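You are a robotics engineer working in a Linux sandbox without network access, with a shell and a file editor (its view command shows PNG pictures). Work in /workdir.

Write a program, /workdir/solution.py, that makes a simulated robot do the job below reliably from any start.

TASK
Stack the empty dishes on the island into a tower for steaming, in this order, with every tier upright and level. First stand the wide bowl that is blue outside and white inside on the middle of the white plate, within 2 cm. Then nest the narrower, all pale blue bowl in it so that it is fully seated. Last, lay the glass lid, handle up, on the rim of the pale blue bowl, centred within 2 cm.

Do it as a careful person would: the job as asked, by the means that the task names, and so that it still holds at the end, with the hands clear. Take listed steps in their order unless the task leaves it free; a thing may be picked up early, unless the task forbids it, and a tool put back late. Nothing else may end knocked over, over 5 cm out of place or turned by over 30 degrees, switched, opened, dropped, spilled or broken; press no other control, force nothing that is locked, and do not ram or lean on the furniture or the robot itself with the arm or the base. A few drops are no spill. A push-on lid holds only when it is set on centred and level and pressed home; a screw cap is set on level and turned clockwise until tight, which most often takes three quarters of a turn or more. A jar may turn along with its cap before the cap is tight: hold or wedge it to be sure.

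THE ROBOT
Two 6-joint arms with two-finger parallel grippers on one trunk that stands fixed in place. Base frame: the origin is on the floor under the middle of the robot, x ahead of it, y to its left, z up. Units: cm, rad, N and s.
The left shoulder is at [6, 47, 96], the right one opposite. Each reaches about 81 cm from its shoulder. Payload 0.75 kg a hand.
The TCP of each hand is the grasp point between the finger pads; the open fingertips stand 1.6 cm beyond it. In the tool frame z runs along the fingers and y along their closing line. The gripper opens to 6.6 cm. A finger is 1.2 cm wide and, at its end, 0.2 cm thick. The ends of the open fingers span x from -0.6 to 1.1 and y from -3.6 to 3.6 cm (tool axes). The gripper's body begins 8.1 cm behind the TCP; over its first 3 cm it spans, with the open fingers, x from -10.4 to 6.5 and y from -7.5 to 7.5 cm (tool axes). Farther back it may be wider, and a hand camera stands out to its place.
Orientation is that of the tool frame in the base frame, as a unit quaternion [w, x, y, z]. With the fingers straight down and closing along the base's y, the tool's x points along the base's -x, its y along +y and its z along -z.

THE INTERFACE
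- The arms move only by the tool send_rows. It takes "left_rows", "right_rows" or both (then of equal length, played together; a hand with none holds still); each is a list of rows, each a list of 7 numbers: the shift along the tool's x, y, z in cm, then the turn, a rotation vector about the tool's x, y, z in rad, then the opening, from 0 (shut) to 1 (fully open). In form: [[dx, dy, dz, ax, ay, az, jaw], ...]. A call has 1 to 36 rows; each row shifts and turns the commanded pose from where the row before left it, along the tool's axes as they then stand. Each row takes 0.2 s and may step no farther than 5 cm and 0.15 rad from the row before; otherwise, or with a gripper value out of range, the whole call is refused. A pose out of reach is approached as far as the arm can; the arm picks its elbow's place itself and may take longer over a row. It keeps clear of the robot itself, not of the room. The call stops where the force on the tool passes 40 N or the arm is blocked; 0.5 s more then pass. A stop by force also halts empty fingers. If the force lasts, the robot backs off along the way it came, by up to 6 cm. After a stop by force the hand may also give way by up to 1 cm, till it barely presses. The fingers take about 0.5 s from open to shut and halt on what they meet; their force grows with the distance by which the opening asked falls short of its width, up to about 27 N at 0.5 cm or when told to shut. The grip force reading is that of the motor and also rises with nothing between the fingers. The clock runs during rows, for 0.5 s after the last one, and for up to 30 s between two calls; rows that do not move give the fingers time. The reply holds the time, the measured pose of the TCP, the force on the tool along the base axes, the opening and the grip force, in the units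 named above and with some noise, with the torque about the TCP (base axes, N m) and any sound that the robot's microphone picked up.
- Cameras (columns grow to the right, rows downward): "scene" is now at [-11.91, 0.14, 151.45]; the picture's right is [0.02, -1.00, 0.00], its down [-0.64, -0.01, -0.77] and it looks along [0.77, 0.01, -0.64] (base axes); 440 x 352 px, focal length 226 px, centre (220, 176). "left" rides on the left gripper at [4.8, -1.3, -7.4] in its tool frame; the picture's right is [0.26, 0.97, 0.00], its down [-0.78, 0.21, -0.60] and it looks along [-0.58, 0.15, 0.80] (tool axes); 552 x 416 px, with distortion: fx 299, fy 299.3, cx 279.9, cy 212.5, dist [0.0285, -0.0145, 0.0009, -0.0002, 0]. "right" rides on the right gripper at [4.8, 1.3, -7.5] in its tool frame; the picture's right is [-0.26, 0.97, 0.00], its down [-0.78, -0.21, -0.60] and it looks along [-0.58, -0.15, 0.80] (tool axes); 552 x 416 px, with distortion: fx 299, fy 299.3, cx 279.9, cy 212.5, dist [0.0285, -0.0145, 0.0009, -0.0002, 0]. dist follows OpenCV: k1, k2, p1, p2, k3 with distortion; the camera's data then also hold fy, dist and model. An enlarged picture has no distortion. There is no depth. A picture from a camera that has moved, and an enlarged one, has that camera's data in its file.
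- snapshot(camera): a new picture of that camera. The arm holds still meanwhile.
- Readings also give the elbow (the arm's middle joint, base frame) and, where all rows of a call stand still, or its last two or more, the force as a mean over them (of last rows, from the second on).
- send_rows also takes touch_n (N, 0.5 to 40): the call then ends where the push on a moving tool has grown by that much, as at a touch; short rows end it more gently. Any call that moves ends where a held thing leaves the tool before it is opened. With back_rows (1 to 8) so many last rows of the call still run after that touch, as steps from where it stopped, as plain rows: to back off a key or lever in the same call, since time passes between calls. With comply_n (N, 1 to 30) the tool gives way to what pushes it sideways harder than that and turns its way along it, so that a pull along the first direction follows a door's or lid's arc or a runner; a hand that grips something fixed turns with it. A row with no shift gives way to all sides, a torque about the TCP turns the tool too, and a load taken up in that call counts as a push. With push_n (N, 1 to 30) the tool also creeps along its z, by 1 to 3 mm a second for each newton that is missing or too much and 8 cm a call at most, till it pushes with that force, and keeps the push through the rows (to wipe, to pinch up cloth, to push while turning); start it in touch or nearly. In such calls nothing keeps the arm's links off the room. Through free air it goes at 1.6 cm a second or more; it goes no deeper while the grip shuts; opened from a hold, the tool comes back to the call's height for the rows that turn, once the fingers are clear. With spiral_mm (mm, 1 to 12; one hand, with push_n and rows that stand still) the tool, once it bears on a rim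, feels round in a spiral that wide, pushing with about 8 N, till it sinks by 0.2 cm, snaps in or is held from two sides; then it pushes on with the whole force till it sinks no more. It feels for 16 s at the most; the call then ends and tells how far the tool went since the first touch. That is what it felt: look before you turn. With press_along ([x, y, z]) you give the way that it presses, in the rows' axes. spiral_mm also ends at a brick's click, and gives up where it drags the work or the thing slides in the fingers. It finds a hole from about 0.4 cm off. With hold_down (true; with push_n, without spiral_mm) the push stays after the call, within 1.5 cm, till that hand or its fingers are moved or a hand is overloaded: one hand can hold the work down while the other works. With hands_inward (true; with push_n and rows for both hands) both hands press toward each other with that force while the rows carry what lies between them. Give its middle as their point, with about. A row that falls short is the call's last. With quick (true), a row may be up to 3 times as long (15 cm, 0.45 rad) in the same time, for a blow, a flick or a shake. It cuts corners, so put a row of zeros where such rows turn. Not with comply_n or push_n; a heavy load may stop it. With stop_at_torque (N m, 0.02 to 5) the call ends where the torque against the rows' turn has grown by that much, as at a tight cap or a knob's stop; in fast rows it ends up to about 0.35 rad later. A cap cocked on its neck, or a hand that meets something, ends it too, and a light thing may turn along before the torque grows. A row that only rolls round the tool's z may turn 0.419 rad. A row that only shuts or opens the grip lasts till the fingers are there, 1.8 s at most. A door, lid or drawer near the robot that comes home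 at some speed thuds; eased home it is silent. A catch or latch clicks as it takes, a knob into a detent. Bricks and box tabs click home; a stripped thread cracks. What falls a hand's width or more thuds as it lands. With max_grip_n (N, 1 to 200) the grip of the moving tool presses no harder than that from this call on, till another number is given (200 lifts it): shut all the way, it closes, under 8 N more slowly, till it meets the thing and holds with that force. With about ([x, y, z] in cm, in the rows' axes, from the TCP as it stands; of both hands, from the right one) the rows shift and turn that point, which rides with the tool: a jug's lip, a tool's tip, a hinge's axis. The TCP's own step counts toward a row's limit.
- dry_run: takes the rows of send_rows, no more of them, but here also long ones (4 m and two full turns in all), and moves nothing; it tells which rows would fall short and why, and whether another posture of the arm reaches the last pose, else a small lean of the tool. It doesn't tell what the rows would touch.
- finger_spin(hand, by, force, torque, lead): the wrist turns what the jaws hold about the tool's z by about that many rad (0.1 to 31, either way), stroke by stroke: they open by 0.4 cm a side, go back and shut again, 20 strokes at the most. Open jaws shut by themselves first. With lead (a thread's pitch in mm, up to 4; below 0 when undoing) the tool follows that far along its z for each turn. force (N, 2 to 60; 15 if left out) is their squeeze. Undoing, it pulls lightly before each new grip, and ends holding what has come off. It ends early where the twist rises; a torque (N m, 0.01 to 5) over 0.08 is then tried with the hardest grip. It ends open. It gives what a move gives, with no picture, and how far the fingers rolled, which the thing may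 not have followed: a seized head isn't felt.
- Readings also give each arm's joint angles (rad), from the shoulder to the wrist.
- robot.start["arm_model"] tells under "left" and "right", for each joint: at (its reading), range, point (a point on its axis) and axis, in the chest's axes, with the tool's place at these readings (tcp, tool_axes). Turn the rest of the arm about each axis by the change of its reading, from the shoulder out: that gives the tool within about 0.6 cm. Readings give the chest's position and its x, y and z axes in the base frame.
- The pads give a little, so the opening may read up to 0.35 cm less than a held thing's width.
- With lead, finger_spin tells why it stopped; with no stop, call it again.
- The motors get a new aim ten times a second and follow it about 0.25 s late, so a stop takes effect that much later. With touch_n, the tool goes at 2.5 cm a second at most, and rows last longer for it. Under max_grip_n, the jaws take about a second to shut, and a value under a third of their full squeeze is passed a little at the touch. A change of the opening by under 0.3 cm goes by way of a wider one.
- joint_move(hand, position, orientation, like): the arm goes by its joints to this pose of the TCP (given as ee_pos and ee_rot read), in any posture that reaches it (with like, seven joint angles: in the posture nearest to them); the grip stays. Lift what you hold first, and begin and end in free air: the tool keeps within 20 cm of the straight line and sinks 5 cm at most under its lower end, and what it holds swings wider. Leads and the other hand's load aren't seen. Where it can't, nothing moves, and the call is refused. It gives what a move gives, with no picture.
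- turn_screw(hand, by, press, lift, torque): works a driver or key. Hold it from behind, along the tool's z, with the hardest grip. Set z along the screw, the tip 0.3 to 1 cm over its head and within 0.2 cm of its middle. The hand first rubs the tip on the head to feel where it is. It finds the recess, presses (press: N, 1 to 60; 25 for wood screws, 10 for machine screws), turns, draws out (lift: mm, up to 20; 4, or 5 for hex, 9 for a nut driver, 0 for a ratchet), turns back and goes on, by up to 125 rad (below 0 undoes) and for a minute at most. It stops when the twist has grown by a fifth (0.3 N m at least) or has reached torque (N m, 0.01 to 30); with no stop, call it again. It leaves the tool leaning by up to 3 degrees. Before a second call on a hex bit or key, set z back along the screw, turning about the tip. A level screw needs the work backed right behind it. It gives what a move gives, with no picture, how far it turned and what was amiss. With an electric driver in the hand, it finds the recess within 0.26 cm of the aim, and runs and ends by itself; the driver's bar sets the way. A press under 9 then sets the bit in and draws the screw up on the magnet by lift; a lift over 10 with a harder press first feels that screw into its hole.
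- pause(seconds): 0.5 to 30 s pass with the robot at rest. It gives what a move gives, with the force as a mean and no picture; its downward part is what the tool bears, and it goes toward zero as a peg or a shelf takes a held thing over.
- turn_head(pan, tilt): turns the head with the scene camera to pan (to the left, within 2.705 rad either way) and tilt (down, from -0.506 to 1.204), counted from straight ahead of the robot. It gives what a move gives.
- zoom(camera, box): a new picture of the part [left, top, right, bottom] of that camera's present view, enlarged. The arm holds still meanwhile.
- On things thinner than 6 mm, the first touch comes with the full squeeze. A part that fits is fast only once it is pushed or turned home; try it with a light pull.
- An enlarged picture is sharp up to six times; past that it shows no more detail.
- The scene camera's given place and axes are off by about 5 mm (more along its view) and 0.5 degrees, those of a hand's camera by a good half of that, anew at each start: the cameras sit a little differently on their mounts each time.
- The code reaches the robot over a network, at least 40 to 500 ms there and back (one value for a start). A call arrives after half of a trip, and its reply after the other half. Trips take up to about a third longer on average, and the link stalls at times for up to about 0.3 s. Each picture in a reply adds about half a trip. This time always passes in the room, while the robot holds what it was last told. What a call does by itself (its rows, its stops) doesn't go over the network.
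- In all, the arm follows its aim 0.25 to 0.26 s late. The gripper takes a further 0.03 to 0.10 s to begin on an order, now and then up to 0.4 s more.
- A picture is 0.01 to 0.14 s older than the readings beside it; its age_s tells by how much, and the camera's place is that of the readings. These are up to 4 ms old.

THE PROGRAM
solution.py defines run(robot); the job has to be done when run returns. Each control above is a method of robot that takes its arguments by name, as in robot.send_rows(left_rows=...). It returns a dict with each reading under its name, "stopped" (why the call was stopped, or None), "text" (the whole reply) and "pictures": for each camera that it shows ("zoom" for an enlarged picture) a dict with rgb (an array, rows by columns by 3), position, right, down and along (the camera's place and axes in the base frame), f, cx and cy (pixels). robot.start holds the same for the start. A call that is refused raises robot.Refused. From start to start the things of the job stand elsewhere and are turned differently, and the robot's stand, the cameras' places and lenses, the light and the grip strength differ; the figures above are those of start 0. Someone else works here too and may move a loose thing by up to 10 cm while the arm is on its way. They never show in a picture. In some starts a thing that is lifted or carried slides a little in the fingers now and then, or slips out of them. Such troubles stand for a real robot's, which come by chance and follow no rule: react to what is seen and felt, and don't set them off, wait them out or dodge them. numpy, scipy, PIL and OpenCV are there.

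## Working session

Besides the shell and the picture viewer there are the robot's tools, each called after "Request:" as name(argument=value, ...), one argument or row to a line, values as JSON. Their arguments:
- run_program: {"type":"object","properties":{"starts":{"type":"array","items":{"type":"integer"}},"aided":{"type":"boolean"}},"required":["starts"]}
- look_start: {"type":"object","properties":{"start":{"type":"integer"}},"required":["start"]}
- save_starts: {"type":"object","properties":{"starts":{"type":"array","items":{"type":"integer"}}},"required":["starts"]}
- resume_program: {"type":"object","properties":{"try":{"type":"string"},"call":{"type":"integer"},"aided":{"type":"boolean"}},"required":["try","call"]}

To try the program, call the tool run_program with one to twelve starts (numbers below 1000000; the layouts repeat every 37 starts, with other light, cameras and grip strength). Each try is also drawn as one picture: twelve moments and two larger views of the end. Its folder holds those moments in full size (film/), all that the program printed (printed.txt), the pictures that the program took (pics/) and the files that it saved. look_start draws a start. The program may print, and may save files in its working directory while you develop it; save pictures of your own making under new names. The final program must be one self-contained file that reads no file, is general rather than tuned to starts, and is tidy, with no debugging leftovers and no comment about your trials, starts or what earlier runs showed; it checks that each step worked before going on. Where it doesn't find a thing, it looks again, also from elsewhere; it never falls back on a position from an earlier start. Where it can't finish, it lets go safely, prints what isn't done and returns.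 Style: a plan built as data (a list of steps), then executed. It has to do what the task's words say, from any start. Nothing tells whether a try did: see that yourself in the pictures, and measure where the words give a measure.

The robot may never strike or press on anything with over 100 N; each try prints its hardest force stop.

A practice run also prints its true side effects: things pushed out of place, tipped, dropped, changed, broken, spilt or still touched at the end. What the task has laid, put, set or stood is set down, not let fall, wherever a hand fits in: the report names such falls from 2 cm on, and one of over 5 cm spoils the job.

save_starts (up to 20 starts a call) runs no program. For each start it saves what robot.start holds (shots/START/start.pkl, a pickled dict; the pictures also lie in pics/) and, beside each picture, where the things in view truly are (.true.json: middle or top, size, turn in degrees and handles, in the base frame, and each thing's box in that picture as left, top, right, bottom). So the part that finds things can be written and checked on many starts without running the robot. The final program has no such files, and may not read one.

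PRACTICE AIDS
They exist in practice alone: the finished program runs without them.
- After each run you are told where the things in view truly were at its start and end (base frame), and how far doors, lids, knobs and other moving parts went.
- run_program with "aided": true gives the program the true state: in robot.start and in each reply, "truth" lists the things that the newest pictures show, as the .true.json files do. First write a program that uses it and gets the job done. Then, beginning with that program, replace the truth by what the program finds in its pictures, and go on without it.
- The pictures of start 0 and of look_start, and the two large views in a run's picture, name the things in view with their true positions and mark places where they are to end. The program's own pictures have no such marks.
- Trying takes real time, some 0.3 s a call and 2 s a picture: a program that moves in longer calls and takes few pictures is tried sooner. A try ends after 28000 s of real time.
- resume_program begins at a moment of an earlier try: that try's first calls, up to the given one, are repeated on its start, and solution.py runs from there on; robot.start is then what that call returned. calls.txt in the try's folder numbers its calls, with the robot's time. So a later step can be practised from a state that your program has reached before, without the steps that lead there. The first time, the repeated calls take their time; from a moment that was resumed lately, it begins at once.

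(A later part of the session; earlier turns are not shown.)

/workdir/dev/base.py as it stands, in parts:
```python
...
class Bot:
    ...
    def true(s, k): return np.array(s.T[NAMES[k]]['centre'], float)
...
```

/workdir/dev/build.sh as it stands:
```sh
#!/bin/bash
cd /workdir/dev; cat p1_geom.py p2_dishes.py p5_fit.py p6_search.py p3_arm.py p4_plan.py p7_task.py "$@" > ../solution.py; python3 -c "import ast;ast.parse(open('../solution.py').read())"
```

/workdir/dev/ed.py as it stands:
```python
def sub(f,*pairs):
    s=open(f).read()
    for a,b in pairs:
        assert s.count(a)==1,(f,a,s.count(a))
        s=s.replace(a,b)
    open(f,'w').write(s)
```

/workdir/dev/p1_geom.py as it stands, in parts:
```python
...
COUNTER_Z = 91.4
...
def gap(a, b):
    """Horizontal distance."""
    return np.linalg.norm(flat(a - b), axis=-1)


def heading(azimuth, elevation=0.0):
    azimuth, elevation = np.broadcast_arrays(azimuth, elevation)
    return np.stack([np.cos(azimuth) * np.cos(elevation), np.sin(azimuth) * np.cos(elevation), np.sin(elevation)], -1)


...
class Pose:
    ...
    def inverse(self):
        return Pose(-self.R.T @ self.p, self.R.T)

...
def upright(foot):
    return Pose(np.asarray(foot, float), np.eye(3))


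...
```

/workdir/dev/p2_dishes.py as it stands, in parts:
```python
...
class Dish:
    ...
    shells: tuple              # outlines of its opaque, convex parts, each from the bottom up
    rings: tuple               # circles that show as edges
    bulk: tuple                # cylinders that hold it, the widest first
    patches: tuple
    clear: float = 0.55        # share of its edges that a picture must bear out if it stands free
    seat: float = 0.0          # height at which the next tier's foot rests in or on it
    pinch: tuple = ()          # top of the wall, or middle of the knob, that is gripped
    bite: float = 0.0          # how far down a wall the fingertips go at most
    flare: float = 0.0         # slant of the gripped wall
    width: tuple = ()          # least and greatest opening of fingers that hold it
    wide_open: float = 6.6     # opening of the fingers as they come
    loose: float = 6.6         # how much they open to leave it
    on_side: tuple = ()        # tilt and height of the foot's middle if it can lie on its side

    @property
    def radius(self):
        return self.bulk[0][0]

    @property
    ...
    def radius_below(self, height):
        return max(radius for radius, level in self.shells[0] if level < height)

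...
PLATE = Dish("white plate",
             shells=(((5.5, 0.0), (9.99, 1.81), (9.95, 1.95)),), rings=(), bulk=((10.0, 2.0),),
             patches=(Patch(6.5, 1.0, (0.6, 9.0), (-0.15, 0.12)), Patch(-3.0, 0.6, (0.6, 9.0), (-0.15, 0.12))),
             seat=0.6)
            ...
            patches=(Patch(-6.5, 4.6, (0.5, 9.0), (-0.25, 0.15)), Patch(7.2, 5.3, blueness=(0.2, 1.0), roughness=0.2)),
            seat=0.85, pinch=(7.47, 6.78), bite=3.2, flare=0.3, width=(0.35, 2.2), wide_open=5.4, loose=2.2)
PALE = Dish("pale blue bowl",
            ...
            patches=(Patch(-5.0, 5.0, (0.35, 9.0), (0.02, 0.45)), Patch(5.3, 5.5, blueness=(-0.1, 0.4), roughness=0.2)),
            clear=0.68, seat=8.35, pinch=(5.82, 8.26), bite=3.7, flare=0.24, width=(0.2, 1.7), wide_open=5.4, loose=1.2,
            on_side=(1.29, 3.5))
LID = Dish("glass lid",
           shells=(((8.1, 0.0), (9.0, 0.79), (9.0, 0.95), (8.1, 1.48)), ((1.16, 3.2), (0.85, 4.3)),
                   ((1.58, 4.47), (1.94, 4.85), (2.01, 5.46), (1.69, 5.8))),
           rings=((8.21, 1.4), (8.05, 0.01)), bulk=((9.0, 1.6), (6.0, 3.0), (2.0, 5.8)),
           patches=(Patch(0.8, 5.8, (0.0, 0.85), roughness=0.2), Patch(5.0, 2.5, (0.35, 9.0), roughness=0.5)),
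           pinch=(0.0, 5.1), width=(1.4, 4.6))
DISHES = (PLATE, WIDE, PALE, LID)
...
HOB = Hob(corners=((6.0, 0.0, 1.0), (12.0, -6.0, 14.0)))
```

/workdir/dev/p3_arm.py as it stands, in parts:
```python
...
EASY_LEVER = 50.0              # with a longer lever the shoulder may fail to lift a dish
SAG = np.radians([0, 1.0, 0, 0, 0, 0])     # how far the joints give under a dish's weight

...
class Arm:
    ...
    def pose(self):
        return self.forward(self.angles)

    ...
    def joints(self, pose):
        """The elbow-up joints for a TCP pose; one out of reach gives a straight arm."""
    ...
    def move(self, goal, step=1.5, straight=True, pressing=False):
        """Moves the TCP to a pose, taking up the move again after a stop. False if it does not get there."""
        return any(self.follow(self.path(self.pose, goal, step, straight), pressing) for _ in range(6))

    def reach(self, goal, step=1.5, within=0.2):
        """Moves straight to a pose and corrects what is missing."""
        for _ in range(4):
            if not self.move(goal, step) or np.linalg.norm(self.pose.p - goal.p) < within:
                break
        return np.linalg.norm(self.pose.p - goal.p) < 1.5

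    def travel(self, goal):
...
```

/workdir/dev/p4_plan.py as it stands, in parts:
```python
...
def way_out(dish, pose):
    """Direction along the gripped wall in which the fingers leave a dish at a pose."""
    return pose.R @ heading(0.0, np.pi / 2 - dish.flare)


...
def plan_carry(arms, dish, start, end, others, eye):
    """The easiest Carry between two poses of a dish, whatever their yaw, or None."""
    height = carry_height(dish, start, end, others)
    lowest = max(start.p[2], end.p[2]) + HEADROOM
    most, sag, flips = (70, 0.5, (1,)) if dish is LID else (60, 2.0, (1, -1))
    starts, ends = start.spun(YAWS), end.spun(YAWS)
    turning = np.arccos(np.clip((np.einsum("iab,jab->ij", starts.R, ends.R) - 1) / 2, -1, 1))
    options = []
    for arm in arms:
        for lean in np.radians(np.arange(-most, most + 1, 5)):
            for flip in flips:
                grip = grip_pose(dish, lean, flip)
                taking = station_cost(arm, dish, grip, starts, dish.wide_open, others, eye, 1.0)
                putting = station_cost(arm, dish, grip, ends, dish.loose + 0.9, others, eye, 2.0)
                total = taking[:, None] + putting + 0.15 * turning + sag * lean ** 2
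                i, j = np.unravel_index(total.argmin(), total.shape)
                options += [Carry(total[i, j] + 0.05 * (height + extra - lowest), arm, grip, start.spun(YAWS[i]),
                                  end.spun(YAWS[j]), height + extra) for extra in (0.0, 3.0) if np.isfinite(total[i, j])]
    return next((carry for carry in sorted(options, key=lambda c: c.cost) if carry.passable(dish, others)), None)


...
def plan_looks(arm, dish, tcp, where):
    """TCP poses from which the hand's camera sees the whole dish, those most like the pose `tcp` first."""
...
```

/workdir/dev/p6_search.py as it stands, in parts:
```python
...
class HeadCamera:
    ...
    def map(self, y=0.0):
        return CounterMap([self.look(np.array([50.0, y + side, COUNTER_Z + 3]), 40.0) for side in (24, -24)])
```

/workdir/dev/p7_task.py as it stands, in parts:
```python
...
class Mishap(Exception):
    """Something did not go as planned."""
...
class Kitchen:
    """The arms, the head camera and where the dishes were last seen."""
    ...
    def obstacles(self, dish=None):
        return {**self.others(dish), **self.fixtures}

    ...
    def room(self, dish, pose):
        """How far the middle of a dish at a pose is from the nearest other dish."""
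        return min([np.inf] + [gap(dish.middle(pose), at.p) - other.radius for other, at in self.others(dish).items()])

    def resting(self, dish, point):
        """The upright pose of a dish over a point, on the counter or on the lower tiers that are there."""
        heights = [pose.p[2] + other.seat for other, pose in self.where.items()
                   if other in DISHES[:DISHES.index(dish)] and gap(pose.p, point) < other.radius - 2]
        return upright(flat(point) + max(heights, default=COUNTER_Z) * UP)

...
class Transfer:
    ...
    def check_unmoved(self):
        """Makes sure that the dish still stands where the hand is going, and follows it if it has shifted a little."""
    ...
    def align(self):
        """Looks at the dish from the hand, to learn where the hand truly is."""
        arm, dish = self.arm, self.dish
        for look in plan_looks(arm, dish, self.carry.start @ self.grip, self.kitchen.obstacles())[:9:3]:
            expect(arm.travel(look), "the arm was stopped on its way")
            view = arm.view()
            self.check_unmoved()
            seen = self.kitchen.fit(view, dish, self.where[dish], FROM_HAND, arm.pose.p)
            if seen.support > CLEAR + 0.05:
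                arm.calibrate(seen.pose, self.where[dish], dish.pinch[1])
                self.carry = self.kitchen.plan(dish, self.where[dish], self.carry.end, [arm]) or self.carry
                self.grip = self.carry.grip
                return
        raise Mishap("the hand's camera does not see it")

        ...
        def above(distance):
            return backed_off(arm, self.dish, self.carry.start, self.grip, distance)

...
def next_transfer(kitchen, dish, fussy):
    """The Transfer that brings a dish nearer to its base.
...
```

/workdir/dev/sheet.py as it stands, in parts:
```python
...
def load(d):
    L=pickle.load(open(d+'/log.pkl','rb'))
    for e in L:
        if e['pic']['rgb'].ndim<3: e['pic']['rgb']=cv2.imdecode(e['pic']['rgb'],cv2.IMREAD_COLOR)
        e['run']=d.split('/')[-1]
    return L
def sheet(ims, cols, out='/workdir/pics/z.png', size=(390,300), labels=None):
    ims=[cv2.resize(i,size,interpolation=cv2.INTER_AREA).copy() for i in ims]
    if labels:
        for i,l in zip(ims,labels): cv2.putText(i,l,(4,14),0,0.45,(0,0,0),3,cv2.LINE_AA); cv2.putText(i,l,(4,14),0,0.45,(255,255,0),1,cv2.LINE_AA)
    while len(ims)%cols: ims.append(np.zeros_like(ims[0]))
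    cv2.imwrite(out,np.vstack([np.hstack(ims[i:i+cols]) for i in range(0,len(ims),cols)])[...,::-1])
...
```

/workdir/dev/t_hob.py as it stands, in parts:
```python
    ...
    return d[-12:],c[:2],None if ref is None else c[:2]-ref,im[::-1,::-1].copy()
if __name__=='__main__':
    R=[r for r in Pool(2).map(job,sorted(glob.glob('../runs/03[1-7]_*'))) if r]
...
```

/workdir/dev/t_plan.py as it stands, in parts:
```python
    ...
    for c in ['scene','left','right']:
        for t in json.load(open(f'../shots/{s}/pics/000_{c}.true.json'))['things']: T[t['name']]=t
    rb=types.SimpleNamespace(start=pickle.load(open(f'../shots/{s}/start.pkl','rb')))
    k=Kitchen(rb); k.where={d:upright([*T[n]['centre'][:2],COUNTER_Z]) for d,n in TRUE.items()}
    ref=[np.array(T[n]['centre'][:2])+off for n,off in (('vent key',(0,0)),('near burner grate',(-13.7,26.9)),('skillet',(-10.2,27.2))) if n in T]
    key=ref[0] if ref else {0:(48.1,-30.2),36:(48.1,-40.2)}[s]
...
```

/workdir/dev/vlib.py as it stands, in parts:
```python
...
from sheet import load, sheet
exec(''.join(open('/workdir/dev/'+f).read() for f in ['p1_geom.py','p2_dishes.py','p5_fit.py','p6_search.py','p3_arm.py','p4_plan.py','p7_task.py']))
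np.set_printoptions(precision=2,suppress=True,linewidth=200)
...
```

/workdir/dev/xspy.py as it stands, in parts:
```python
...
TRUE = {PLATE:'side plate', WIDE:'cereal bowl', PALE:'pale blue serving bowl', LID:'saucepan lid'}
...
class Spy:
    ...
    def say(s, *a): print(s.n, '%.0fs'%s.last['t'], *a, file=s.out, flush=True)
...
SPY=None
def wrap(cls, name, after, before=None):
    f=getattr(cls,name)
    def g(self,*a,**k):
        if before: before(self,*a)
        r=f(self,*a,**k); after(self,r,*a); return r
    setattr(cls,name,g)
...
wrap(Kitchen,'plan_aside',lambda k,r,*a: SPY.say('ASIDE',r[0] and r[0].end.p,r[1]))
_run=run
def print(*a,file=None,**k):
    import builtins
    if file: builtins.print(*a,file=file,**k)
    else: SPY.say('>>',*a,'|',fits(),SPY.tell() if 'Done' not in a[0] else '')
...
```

View /workdir/pics/z.png

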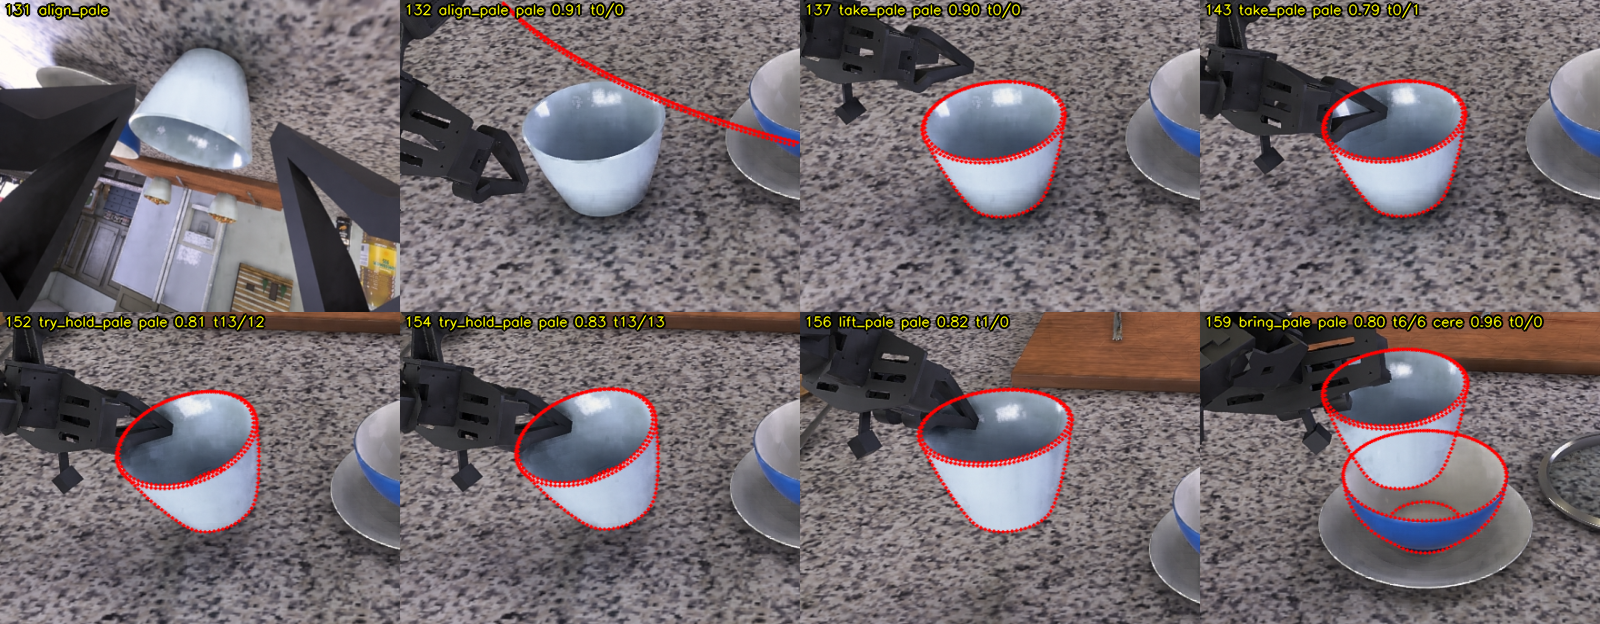

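```bash
cd /workdir/dev
cat > /tmp/e.py <<'EOF'
from ed import sub
sub('p2_dishes.py',
('''    flare: float = 0.0         # slant of the gripped wall
''','''    flare: float = 0.0         # slant of the gripped wall
    lean: int = 0              # most degrees by which the fingers can lean about their closing line
'''),
('bite=3.2, flare=0.3, width','bite=3.2, flare=0.3, lean=60, width'),
('''bite=3.7, flare=0.24, width=(0.2, 1.7), wide_open=5.4, loose=1.2,
            on_side''','''bite=3.7, flare=0.24, lean=55, width=(0.2, 1.7), wide_open=5.4,
            loose=1.2, on_side'''),
('pinch=(0.0, 5.1), width','pinch=(0.0, 5.1), lean=70, width'))
sub('p4_plan.py',
('''    most, sag, flips = (70, 0.5, (1,)) if dish is LID else (60, 2.0, (1, -1))''','''    sag, flips = (0.5, (1,)) if dish is LID else (2.0, (1, -1))'''),
('np.arange(-most, most + 1, 5)','np.arange(-dish.lean, dish.lean + 1, 5)'))
sub('p3_arm.py',
('''        """Moves straight to a pose and corrects what is missing."""
        for _ in range(4):
            if not self.move(goal, step) or np.linalg.norm(self.pose.p - goal.p) < within:
                break
        return np.linalg.norm(self.pose.p - goal.p) < 1.5
''','''        """Moves straight to a pose and corrects what is missing, unless something holds the hand back."""
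        misses = [np.inf, np.inf]
        for _ in range(4):
            moved = self.move(goal, step)
            misses.append(np.linalg.norm(self.pose.p - goal.p))
            if not moved or misses[-1] < within or misses[-1] > 0.7 * misses[-3]:
                break
        return misses[-1] < 1.5
'''))
sub('p7_task.py',
('''        self.check_unmoved()
        arm.reach(above(0.0), 0.6)
''','''        self.check_unmoved()
        arm.reach(above(0.0), 0.6, within=0.6)
'''))
sub('xspy.py',('''_run=run
''','''def _mv(a,r,goal,*x):
    if SPY.res is not None: SPY.res.append(round(float(np.linalg.norm(a.pose.p-goal.p)),2))
wrap(Arm,'move',_mv)
def _rc(a,r,*x):
    if len(SPY.res)>2 and SPY.res[-1]>0.35: SPY.say('  REACH',SPY.tag,SPY.res,'F',a.reading[a.side+'_ft_force'])
    SPY.res=None
wrap(Arm,'reach',_rc,lambda *a: setattr(SPY,'res',[]))
Spy.res=None
_run=run
'''))
EOF
PYTHONPATH=. python3 /tmp/e.py; ./build.sh xspy.py
cat > t_mc.py <<'EOF'
from vlib import *
from multiprocessing import Pool
def job(s):
    T={}
    for c in ['scene','left','right']:
        for t in json.load(open(f'../shots/{s}/pics/000_{c}.true.json'))['things']: T[t['name']]=t
    rb=types.SimpleNamespace(start=pickle.load(open(f'../shots/{s}/start.pkl','rb')))
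    ref=[np.array(T[n]['centre'][:2])+off for n,off in (('vent key',(0,0)),('near burner grate',(-13.7,26.9)),('skillet',(-10.2,27.2))) if n in T]
    key=ref[0] if ref else {0:(48.1,-30.2),36:(48.1,-40.2)}[s]
    rng=np.random.default_rng(s); out=[]
    for trial in range(int(sys.argv[1])):
        k=Kitchen(rb); k.where={d:upright([*T[n]['centre'][:2],COUNTER_Z]) for d,n in TRUE.items()}
        k.fixtures[HOB]=upright([key[0]-10,key[1]+3.3,COUNTER_Z])
        def free(r):
            x,y=np.mgrid[key[0]-9+r:key[0]+40-r,key[1]+4+r:55]; P=np.c_[x.ravel(),y.ravel(),np.full(x.size,COUNTER_Z)]
            for d,p in k.where.items(): P=P[gap(P,p.p)>d.radius+r]
            return P
        k.head.map=lambda: types.SimpleNamespace(free_spots=free)
        victim=DISHES[1+trial%3]; todo=True; o=''
        try:
            for d in DISHES[1:] if trial>2 else DISHES[1:]:
                if DISHES.index(d)<DISHES.index(victim): k.where[d]=k.resting(d,k.where[PLATE].p); continue
                if d is not victim: break
                for _ in range(100):
                    p=k.where[d].p+rng.uniform(5,10)*heading(rng.uniform(0,7))
                    if k.room(d,upright(p))>d.radius+0.5 and p[1]-d.radius_below(2)>key[1]+4 and p[0]-d.radius>key[0]-10: k.where[d]=upright(p); break
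                o='%s %s D%.0f'%(d.name[:4],p[:2].round(),min(gap(p,a.shoulder) for a in k.arms))
                for n in range(4):
                    t=next_transfer(k,d,True); c=t.carry
                    looks=plan_looks(c.arm,d,c.start@c.grip,k.obstacles())
                    o+=' %s%.0f/%d'%(c.arm.side[0],c.cost,len(looks)); k.where[d]=upright(c.end.p)
                    if not looks: raise Mishap('no looks')
                    if t.base: break
                else: raise Mishap('loop')
                if n>1 or c.cost>11: out.append('%d: %s'%(s,o))
        except Mishap as e: out.append('%d: %s FAIL %s'%(s,o,str(e)[:8]))
    return out
if __name__=='__main__':
    R=sum(Pool(2).map(job,range(37)),[]); print('\n'.join(R)); print(len(R),'of',37*int(sys.argv[1]))
EOF
time python3 t_mc.py 9
```

```text
multiprocessing.pool.RemoteTraceback: 
"""
Traceback (most recent call last):
  File "/workdir/dev/t_mc.py", line 29, in job
    t=next_transfer(k,d,True); c=t.carry
  File "<string>", line 1288, in next_transfer
  File "<string>", line 1041, in __init__
AttributeError: 'types.SimpleNamespace' object has no attribute 'Refused'
"""

The above exception was the direct cause of the following exception:

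Traceback (most recent call last):
  File "/workdir/dev/t_mc.py", line 39, in <module>
    R=sum(Pool(2).map(job,range(37)),[]); print('\n'.join(R)); print(len(R),'of',37*int(sys.argv[1]))
          ~~~~~~~~~~~^^^^^^^^^^^^^^^
AttributeError: 'types.SimpleNamespace' object has no attribute 'Refused'

real	0m5.750s
user	0m10.142s
sys	0m1.048s
```

Request:
run_program(
  starts=[112,133,137,174,185,186],
  aided=true,
)

```text
start 112: the program ran to its end; ended at 383 s after 281 calls; force stops 0; side effects: none; picture: runs/039_start112/film.png
truly, at the start (base frame, cm): cereal bowl middle [47.4, -14.6, 94.8], turned -172.0 degrees; side plate middle [66.9, 10.3, 92.4], turned 4.0 degrees; pale blue serving bowl middle [53.0, 28.6, 95.6], turned -90.0 degrees; spare bowl top [47.4, -14.6, 92.2], turned -172.0 degrees; saucepan lid middle [69.0, -11.4, 94.3], turned -90.0 degrees; vent key middle [43.1, -25.2, 92.0], slid to -0.0 (shut 0.0, open 0.2)
truly, at the end (base frame, cm): cereal bowl middle [66.7, 10.4, 95.4], turned -55.0 degrees; side plate middle [66.9, 10.3, 92.4], turned 4.0 degrees; pale blue serving bowl middle [66.8, 10.4, 97.0], turned -74.0 degrees; spare bowl top [66.7, 10.4, 92.8], turned -55.0 degrees; saucepan lid middle [66.5, 10.1, 104.1], turned 49.0 degrees; skillet middle [53.3, -52.4, 100.5], turned 100.0 degrees; near burner grate middle [56.8, -52.1, 94.1], turned -90.0 degrees
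truly, parts that move: vent key slides from 0 (shut) to 2 (open) mm: -0 at the start, -0 to -0 on the way, -0 at the end; downdraft vent slides from 0 (shut) to 200 (open) mm: -0 at the start, -0 to -0 on the way, -0 at the end; island spoon drawer slides from 0 (shut) to 360 (open) mm: 0 at the start, 0 to 0 on the way, 0 at the end; island utensil drawer slides from 0 (shut) to 360 (open) mm: 0 at the start, 0 to 0 on the way, 0 at the end

start 133: the program ran to its end; ended at 348 s after 290 calls; force stops 0; side effects: none; picture: runs/039_start133/film.png
truly, at the start (base frame, cm): cereal bowl middle [35.5, -37.0, 94.8], turned 174.0 degrees; side plate middle [50.0, -9.6, 92.4], turned -90.0 degrees; pale blue serving bowl middle [43.0, 10.4, 95.6], turned -90.0 degrees; spare bowl top [35.5, -37.0, 92.2], turned 174.0 degrees; saucepan lid middle [61.5, -35.4, 94.3], turned 72.0 degrees; vent key middle [33.1, -55.2, 92.0], slid to -0.0 (shut 0.0, open 0.2); island spoon drawer middle [45.3, -24.0, 75.5], slid to 0.0 (shut 0.0, open 36.0)
truly, at the end (base frame, cm): cereal bowl middle [50.1, -9.2, 95.4], turned 162.0 degrees; side plate middle [50.1, -9.6, 92.4], turned -90.0 degrees; pale blue serving bowl middle [50.3, -9.1, 97.0], turned -92.0 degrees; saucepan lid middle [50.1, -9.1, 104.1], turned 65.0 degrees; near burner grate middle [46.8, -82.1, 94.1], turned -90.0 degrees; skillet middle [43.3, -82.4, 100.5], turned 100.0 degrees
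truly, parts that move: vent key slides from 0 (shut) to 2 (open) mm: -0 at the start, -0 to -0 on the way, -0 at the end; island spoon drawer slides from 0 (shut) to 360 (open) mm: 0 at the start, 0 to 0 on the way, 0 at the end; downdraft vent slides from 0 (shut) to 200 (open) mm: -0 at the start, -0 to -0 on the way, -0 at the end; island utensil drawer slides from 0 (shut) to 360 (open) mm: 0 at the start, 0 to 0 on the way, 0 at the end

start 137: the program ran to its end; ended at 392 s after 298 calls; force stops 0; side effects: none; picture: runs/039_start137/film.png
truly, at the start (base frame, cm): cereal bowl middle [52.5, -18.2, 94.8], turned 65.0 degrees; side plate middle [65.0, 2.9, 92.4], turned -90.0 degrees; pale blue serving bowl middle [58.0, 22.9, 95.6], turned -90.0 degrees; spare bowl top [52.5, -18.2, 92.2], turned 65.0 degrees; saucepan lid middle [74.0, -17.1, 94.3], turned -90.0 degrees; skillet middle [58.3, -57.4, 100.5], turned 100.0 degrees; near burner grate middle [61.8, -57.1, 94.1], turned -90.0 degrees
truly, at the end (base frame, cm): cereal bowl middle [64.6, 2.7, 95.4], turned 170.0 degrees; side plate middle [65.0, 2.9, 92.4], turned -90.0 degrees; pale blue serving bowl middle [64.7, 2.6, 97.0], turned -69.0 degrees; spare bowl top [64.6, 2.7, 92.8], turned 170.0 degrees; saucepan lid middle [65.2, 2.5, 104.1], turned -21.0 degrees; skillet middle [58.3, -57.4, 100.5], turned 100.0 degrees; near burner grate middle [61.8, -57.1, 94.1], turned -90.0 degrees
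truly, parts that move: vent key slides from 0 (shut) to 2 (open) mm: -0 at the start, -0 to -0 on the way, -0 at the end; island spoon drawer slides from 0 (shut) to 360 (open) mm: 0 at the start, 0 to 0 on the way, 0 at the end; downdraft vent slides from 0 (shut) to 200 (open) mm: -0 at the start, -0 to -0 on the way, -0 at the end; island utensil drawer slides from 0 (shut) to 360 (open) mm: 0 at the start, 0 to 0 on the way, 0 at the end

start 174: the program ran to its end; ended at 494 s after 361 calls; force stops 0; side effects: none; picture: runs/039_start174/film.png
truly, at the start (base frame, cm): cereal bowl middle [52.5, -18.2, 94.8], turned 65.0 degrees; side plate middle [65.0, 2.9, 92.4], turned -90.0 degrees; pale blue serving bowl middle [58.0, 22.9, 95.6], turned -90.0 degrees; spare bowl top [52.5, -18.2, 92.2], turned 65.0 degrees; saucepan lid middle [74.0, -17.1, 94.3], turned -90.0 degrees; vent key middle [48.1, -30.2, 92.0], slid to -0.0 (shut 0.0, open 0.2)
truly, at the end (base frame, cm): cereal bowl middle [64.9, 2.6, 95.4], turned 180.0 degrees; side plate middle [65.0, 2.9, 92.4], turned -90.0 degrees; pale blue serving bowl middle [65.0, 2.7, 97.0], turned -50.0 degrees; spare bowl top [64.9, 2.6, 92.8], turned 180.0 degrees; saucepan lid middle [64.6, 2.7, 104.1], turned -2.0 degrees; skillet middle [58.3, -57.4, 100.5], turned 100.0 degrees; near burner grate middle [61.8, -57.1, 94.1], turned -90.0 degrees
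truly, parts that move: vent key slides from 0 (shut) to 2 (open) mm: -0 at the start, -0 to -0 on the way, -0 at the end; island spoon drawer slides from 0 (shut) to 360 (open) mm: 0 at the start, 0 to 0 on the way, 0 at the end; downdraft vent slides from 0 (shut) to 200 (open) mm: -0 at the start, -0 to -0 on the way, -0 at the end; island utensil drawer slides from 0 (shut) to 360 (open) mm: 0 at the start, 0 to 0 on the way, 0 at the end

start 185: the program ran to its end; ended at 267 s after 242 calls; force stops 0; side effects: none; picture: runs/039_start185/film.png
truly, at the start (base frame, cm): cereal bowl middle [49.1, -24.3, 94.8], turned -117.0 degrees; side plate middle [65.5, 5.0, 92.4], turned -83.0 degrees; pale blue serving bowl middle [58.0, 23.3, 95.6], turned -90.0 degrees; spare bowl top [49.1, -24.3, 92.2], turned -117.0 degrees; saucepan lid middle [73.1, -17.1, 94.3], turned -179.0 degrees
truly, at the end (base frame, cm): cereal bowl middle [66.1, 4.5, 95.4], turned -71.0 degrees; side plate middle [65.5, 5.0, 92.4], turned -83.0 degrees; pale blue serving bowl middle [66.2, 4.5, 97.0], turned -61.0 degrees; spare bowl top [66.1, 4.5, 92.8], turned -71.0 degrees; saucepan lid middle [66.7, 4.4, 104.1], turned -59.0 degrees; vent key middle [48.1, -40.2, 92.0], slid to -0.0 (shut 0.0, open 0.2); skillet middle [58.3, -67.4, 100.5], turned 100.0 degrees; near burner grate middle [61.8, -67.1, 94.1], turned -90.0 degrees
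truly, parts that move: vent key slides from 0 (shut) to 2 (open) mm: -0 at the start, -0 to -0 on the way, -0 at the end; island spoon drawer slides from 0 (shut) to 360 (open) mm: 0 at the start, 0 to 0 on the way, 0 at the end; downdraft vent slides from 0 (shut) to 200 (open) mm: -0 at the start, -0 to -0 on the way, -0 at the end; island utensil drawer slides from 0 (shut) to 360 (open) mm: 0 at the start, 0 to 0 on the way, 0 at the end

start 186: the program ran to its end; ended at 383 s after 255 calls; force stops 0; side effects: none; picture: runs/039_start186/film.png
truly, at the start (base frame, cm): cereal bowl middle [47.4, -14.6, 94.8], turned -172.0 degrees; side plate middle [66.9, 10.3, 92.4], turned 4.0 degrees; pale blue serving bowl middle [53.0, 28.6, 95.6], turned -90.0 degrees; spare bowl top [47.4, -14.6, 92.2], turned -172.0 degrees; saucepan lid middle [69.0, -11.4, 94.3], turned -90.0 degrees; vent key middle [43.1, -25.2, 92.0], slid to -0.0 (shut 0.0, open 0.2)
truly, at the end (base frame, cm): cereal bowl middle [66.6, 10.1, 95.4], turned -100.0 degrees; side plate middle [66.9, 10.3, 92.4], turned 4.0 degrees; pale blue serving bowl middle [66.6, 10.1, 97.0], turned -52.0 degrees; spare bowl top [66.6, 10.1, 92.8], turned -100.0 degrees; saucepan lid middle [66.5, 9.9, 104.1], turned 71.0 degrees; skillet middle [53.3, -52.4, 100.5], turned 100.0 degrees; near burner grate middle [56.8, -52.1, 94.1], turned -90.0 degrees
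truly, parts that move: vent key slides from 0 (shut) to 2 (open) mm: -0 at the start, -0 to -0 on the way, -0 at the end; downdraft vent slides from 0 (shut) to 200 (open) mm: -0 at the start, -0 to -0 on the way, -0 at the end; island spoon drawer slides from 0 (shut) to 360 (open) mm: 0 at the start, 0 to 0 on the way, 0 at the end; island utensil drawer slides from 0 (shut) to 360 (open) mm: 0 at the start, 0 to 0 on the way, 0 at the end
```

```bash
cd /workdir/dev; python3 q.py '039*'; grep -h REACH ../runs/039_*/log.txt | cut -c1-110 | head -40
```

```text
== 039_start112 281 calls off [0.2, 0.1, 0.4] z [92.0, 92.85, 101.2] t0,0,0,0 grips 6 slides 3 {'try_hold_sauc': 1}
    179 glass lid: it has slid in the fingers | L0.15/163 L0.80/197 L0.80/201 side[66.9 10.3 91.4]t0 cere[66.7 10.4 92. ]t0 pale[66.8 10.4 92.85]t0 sauc[ 66.6 -12.1 91.4]t0
== 039_start133 290 calls off [0.4, 0.2, 0.2] z [92.0, 92.85, 101.2] t0,0,0,0 grips 7 slides 3 {'bring_pale': 1, 'let_go_sauc': 1}
    83 pale blue bowl: it slipped out of the fingers | side[50. -9.7 91.4]t0 cere[ 51.8 -12.6 92. ]t0 pale[41.1 8.7 91.95]t74 sauc[ 61.5 -35.4 91.4]t0
    239 glass lid: it slipped out of the fingers | side[50. -9.6 91.4]t0 cere[50.1 -9.2 92. ]t0 pale[50.2 -9.1 92.85]t0 sauc[ 61.4 -35.9 91.4]t0
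== 039_start137 298 calls off [0.4, 0.1, 0.5] z [92.0, 92.85, 101.2] t0,0,0,0 grips 6 slides 0 
    135 pale blue bowl: its place is out of reach | P0.79/209 C0.97/155 P0.89/203 C0.98/158 side[65. 2.9 91.4]t0 cere[64.9 2.6 92. ]t0 pale[ 62.3 5.1 101.25]t9 sauc[ 74. -17.1 91.4]t0
    168 pale l lean-55 b1.41>0.55/L40>52 set [0.4, -0.1, 0.3] t12
== 039_start174 361 calls off [0.3, 0.1, 0.4] z [92.0, 92.85, 101.2] t0,0,0,0 grips 7 slides 2 
    128 pale blue bowl: the fingers have no proper hold of it | P0.96/278 P0.72/239 side[65. 2.9 91.4]t0 cere[64.9 2.5 92. ]t0 pale[58.9 22.2 92.35]t32 sauc[ 74. -17.1 91.4]t0
    180 pale blue bowl: its place is out of reach | side[65. 2.9 91.4]t0 cere[64.9 2.5 92. ]t0 pale[ 58.5 23.2 102.05]t0 sauc[ 74. -17.1 91.4]t0
    205 moved:pale
    221 pale l lean-55 b1.38>0.57/L40>52 set [0.0, 0.2, 0.3] t10
== 039_start185 242 calls off [0.8, 0.1, 0.5] z [92.0, 92.85, 101.2] t0,0,0,0 grips 5 slides 4 
    65 cere l lean50 b0.86>0.78/L48>50 set [-0.3, -0.3, 0.3] t5
    114 pale l lean-55 b1.43>0.65/L39>51 set [0.4, -0.1, 0.3] t7
== 039_start186 255 calls off [0.4, 0.0, 0.2] z [92.0, 92.85, 101.2] t0,0,0,0 grips 5 slides 1 
    116 moved:pale
118 152s   REACH take_pale [0.63, 0.64, 0.58] F [-4.7, 5.3, 13.8]
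122 155s   REACH take_pale [0.68, 0.66, 0.63] F [-7.1, 8.5, 23.5]
177 225s   REACH take_pale [0.61, 0.48, 0.54] F [-3.7, 4.7, 13.8]
123 161s   REACH take_pale [0.89, 0.89, 0.95] F [4.0, 6.5, 18.9]
127 165s   REACH take_pale [1.01, 0.9, 0.87] F [-4.8, 8.5, 30.5]
167 222s   REACH take_pale [0.81, 0.81, 0.75] F [-0.2, 4.7, 14.9]
171 226s   REACH take_pale [0.75, 0.63, 0.77] F [-3.9, 7.2, 28.3]
```

```bash
cd /workdir/dev; for s in 174 137 185 186 112; do echo == $s; grep -h " pale " ../runs/039_start$s/log.txt | grep "align\|take \|try_hold\|lift \|bring" | cut -c1-135; done; python3 - <<'EOF'
from vlib import *
ims=[];labs=[]
for s in (174,137,185,186):
    L=load('../runs/039_start%d'%s); es=[e for e in L if e['tag']=='take_pale']; e=es[1]
    f=[x for x in L if x['tag']=='try_hold_pale'][0]
    for x in (e,f): 
        im=x['pic']['rgb']; h,w=im.shape[:2]; ims.append(im[h//10:h*8//10,w//20:w*3//4]); labs.append('%d %d %s'%(s,x['n'],x['tag']))
sheet(ims[::2]+ims[1::2],4,size=(420,330),labels=labs[::2]+labs[1::2])
EOF
```

```text
== 174
114 148s   align    pale left cost 8.0 lean -55 bend 1.44>0.55/L39>52 bias [-0.3  0.4  0.3  0.6 -1.4  1.9] | P0.87/263 P0.91/262
158 209s   align    pale left cost 7.9 lean -55 bend 1.40>0.56/L40>52 bias [-0.3  0.3  0.3  0.6 -1.3  1.9] | P0.94/278 P0.85/252
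172 228s   take     pale w 1.38 moved [-0.7  0.6  0.6] t14 | P0.95/278 P0.81/237
177 233s   try_hold pale w 1.15 true-seat [-6.6 20.9  2.7] t15 est [-6.55 20.97  2.48] t15 slid -2.0 | P0.88/256 P0.88/256
180 238s   lift     pale w 1.10 true-seat [-6.4 20.7  9.2] t0 est [-6.33 20.79  8.93] t0 slid -2.3 sag 18 | P0.84/224
221 292s   align    pale left cost 7.8 lean -55 bend 1.38>0.57/L40>52 bias [-0.3  0.3  0.2  0.7 -1.2  1.8] | P0.98/284 P0.92/251
233 308s   take     pale w 1.41 moved [-0.3  0.9  0.6] t14 | P0.95/284 P0.68/244
238 312s   try_hold pale w 0.65 true-seat [-8.3 16.   1.9] t14 est [-8.21 16.06  1.72] t14 slid 0.3 | P0.79/270 P0.78/276
241 318s   lift     pale w 0.65 true-seat [-8.7 16.3  9.2] t0 est [-8.42 16.54  8.87] t0 slid 0.3 sag 14 | P0.74/248 P0.75/248
245 323s   bring    pale w 0.65 true-seat [-3.3  2.4  8.7] t7 est [-3.32  2.35  8.6 ] t8 | P0.81/223 C0.97/172 P0.83/223 C0.97/171
== 137
109 139s   align    pale left cost 7.9 lean -55 bend 1.42>0.56/L40>52 bias [-0.2  0.4  0.2  1.4 -1.2  1. ] | P0.93/254 P0.84/251
123 157s   take     pale w 1.40 moved [ 0.9 -0.5  0.8] t24 | P0.84/255 P0.83/219
128 162s   try_hold pale w 0.64 true-seat [-5.4 20.5  1.1] t19 est [-5.65 20.59  1.37] t18 slid -0.6 | P0.74/258 P0.75/258 P0.74/257 P0
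131 168s   lift     pale w 0.64 true-seat [-6.5 20.8  8.7] t1 est [-6.3  21.02  8.66] t0 slid -0.3 sag 20 | P0.74/247 P0.77/247
139 176s   lift     pale w 0.64 true-seat [  4.64 -18.38   9.85] t9 est [  3.78 -18.04  10.34] t9 slid -0.7 sag 21 | P0.87/204 P0.89/20
143 181s   bring    pale w 0.64 true-seat [ 0.24 -0.18  9.65] t1 est [0.06 0.4  9.67] t1 | P0.82/246 P0.83/247
168 212s   align    pale left cost 8.0 lean -55 bend 1.41>0.55/L40>52 bias [-0.2  0.4  0.2  1.3 -1.4  0.9] | P0.83/253 P0.83/259
180 228s   take     pale w 1.45 moved [-0.3  0.7  0.4] t11 | P0.89/255 P0.87/220
185 232s   try_hold pale w 1.19 true-seat [-6.6 20.9  2.4] t9 est [-6.72 21.12  2.53] t9 slid -1.1 | P0.81/238 P0.80/237
188 237s   lift     pale w 1.19 true-seat [-6.8 21.   8.7] t0 est [-6.63 21.34  8.77] t0 slid -1.0 sag 9 | P0.74/235 P0.74/235
192 242s   bring    pale w 1.18 true-seat [-2.3  2.2  8.5] t9 est [-2.84  2.16  8.83] t8 | P0.80/198 C0.96/156 P0.83/197 C0.95/160
== 185
114 116s   align    pale left cost 6.4 lean -55 bend 1.43>0.65/L39>51 bias [ 0.8  0.2  0.  -0.7 -0.6 -1.7] | P0.87/272 P0.77/251
124 127s   take     pale w 1.17 moved [-0.2  0.6  0.3] t7 | P0.83/271 P0.82/233
129 131s   try_hold pale w 0.63 true-seat [-6.3 18.7  2.4] t9 est [-6.56 18.85  2.57] t8 slid -0.2 | P0.76/257 P0.78/260
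132 135s   lift     pale w 0.63 true-seat [-6.7 19.   8.5] t1 est [-6.86 19.    8.9 ] t0 slid -0.3 sag 8 | P0.80/248
134 138s   bring    pale w 0.63 true-seat [-2.9  1.6  8.2] t3 est [-3.37  1.54  8.62] t3 | P0.77/210 C0.90/164
== 186
132 197s   align    pale left cost 4.3 lean -55 bend 1.50>0.83/L38>49 bias [-1.2 -0.2  0.1  3.4 -0.9  3.5] | P0.74/271 P0.87/264
142 212s   take     pale w 1.25 moved [-0.2  0.8  0.3] t8 | P0.79/271 P0.77/234
145 215s   try_hold pale w 0.84 true-seat [-12.4  10.7   1.8] t6 est [-12.65  10.66   1.94] t6 slid 0.1 | P0.76/253
146 218s   lift     pale w 0.84 true-seat [-12.6  11.    8.4] t0 est [-12.8   11.1    8.45] t0 slid 0.1 sag 5 | 
148 222s   bring    pale w 0.84 true-seat [-2.7  1.4  9.2] t1 est [-2.77  1.3   9.23] t1 | P0.85/191 C0.93/161
== 112
116 154s   align    pale left cost 4.5 lean -55 bend 1.69>0.80/L34>50 bias [-0.3  0.2 -0.   2.8 -0.6  4.5] | P0.87/258 P0.89/260
126 169s   take     pale w 1.17 moved [-0.3  0.3  0.4] t9 | P0.88/258 P0.82/222
129 172s   try_hold pale w 1.10 true-seat [-14.   18.8   2.5] t9 est [-13.79  18.9    2.18] t9 slid -0.1 | P0.83/235
132 177s   lift     pale w 1.09 true-seat [-14.1  19.    9.4] t1 est [-13.61  19.32   8.95] t0 slid -0.1 sag 9 | P0.73/243 P0.73/243
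138 185s   bring    pale w 1.09 true-seat [-3.   1.7  8.8] t3 est [-3.08  1.7   8.74] t3 | P0.81/204 P0.81/207 C0.93/157 P0.79/196 C0.9
```

View /workdir/pics/z.png

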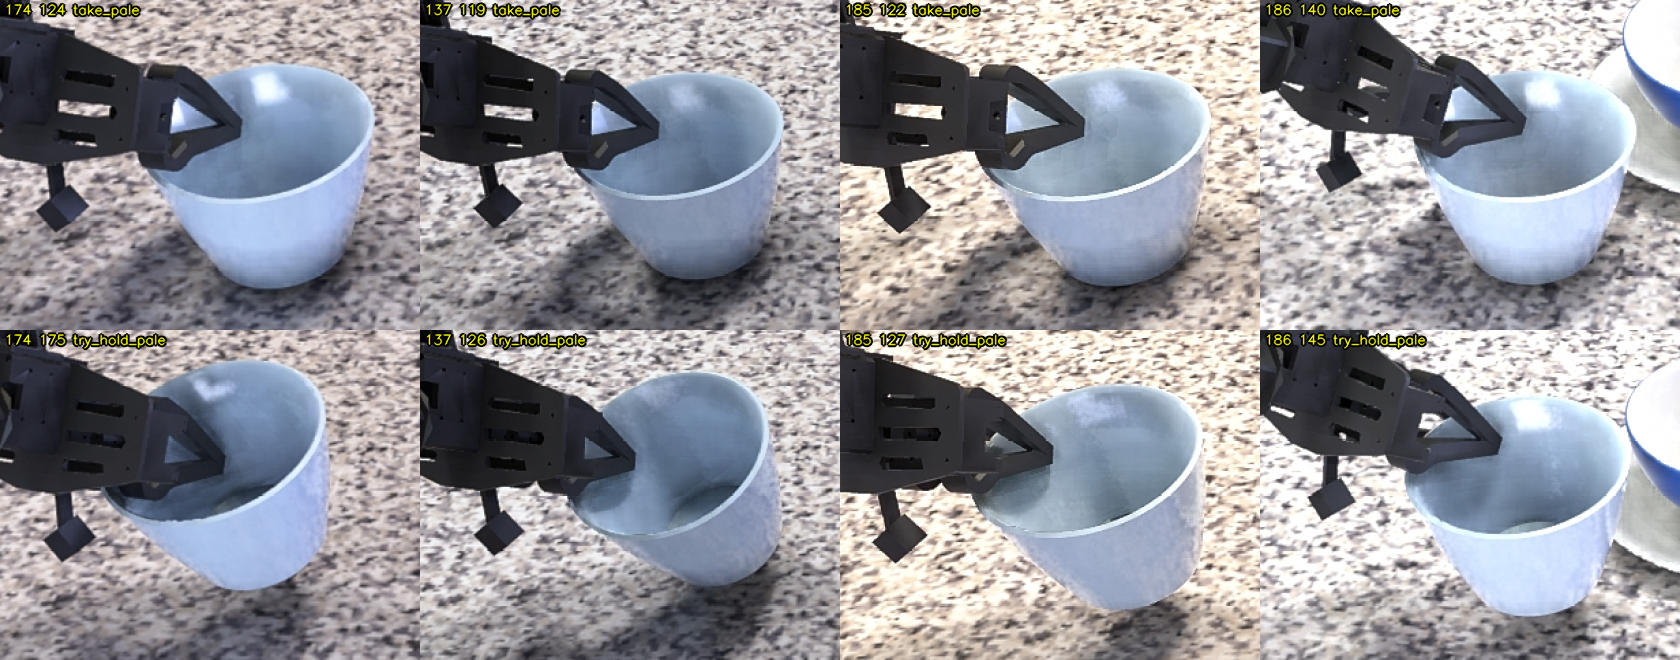

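```bash
cd /workdir/dev
cat > /tmp/e.py <<'EOF'
from ed import sub
sub('p3_arm.py',
('''        """Moves straight to a pose and corrects what is missing, unless something holds the hand back."""
        misses = [np.inf, np.inf]
        for _ in range(4):
            moved = self.move(goal, step)
            misses.append(np.linalg.norm(self.pose.p - goal.p))
            if not moved or misses[-1] < within or misses[-1] > 0.7 * misses[-3]:
                break
        return misses[-1] < 1.5
''','''        """Moves straight to a pose and corrects what is missing; if something holds the hand back, it eases off again."""
        misses = []
        while len(misses) < 4 and self.move(goal, step) and np.linalg.norm(self.pose.p - goal.p) > within:
            misses.append(np.linalg.norm(self.pose.p - goal.p))
            if len(misses) == 3 and misses[2] > max(0.7 * misses[0], HELD_BACK):
                self.lead = self.lead + len(misses) * (self.joints(goal) - self.angles)
                self.move(self.pose)
                break
        return np.linalg.norm(self.pose.p - goal.p) < 1.5
'''),
('''SAG = np''','''HELD_BACK = 0.35               # a hand that stays so far short of its goal touches something
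SAG = np'''))
sub('p7_task.py',
('''        self.check_unmoved()
        arm.reach(above(0.0), 0.6, within=0.6)
''','''        short = (arm.pose.p - above(0.0).p) @ way_out(self.dish, self.carry.start)
        if short > HELD_BACK:
            self.grip = self.carry.grip = self.carry.start.inverse() @ above(short + 0.35)
        self.check_unmoved()
        arm.reach(above(0.0), 0.6, within=0.4)
'''))
sub('t_mc.py',("rb=types.SimpleNamespace(","rb=types.SimpleNamespace(Refused=KeyError,"))
EOF
PYTHONPATH=. python3 /tmp/e.py; ./build.sh xspy.py; time python3 t_mc.py 9
```

```text
0: glas [ 82. -16.] D82 FAIL no arm c
0: wide [ 52. -16.] D55 FAIL no arm c
0: glas [ 67. -16.] D68 FAIL no arm c
0: glas [ 81. -12.] D83 FAIL no arm c
1: glas [ 77. -10.] D80 FAIL no arm c
1: glas [74. -9.] D78 FAIL no arm c
1: glas [74. -8.] D78 FAIL no arm c
14: glas [68. -1.] D77 FAIL no arm c
21: glas [ 76. -12.] D78 FAIL no arm c
24: glas [69. -6.] D75 FAIL no arm c
26: glas [ 81. -17.] D81 FAIL no arm c
26: glas [ 79. -13.] D80 FAIL no arm c
26: glas [ 82. -16.] D82 FAIL no arm c
30: glas [74. -8.] D78 FAIL no arm c
32: glas [73. -8.] D77 FAIL no arm c
32: glas [ 73. -11.] D76 FAIL no arm c
32: glas [ 73. -12.] D76 FAIL no arm c
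17 of 333
real	3m20.764s
user	5m44.650s
sys	0m27.250s
```

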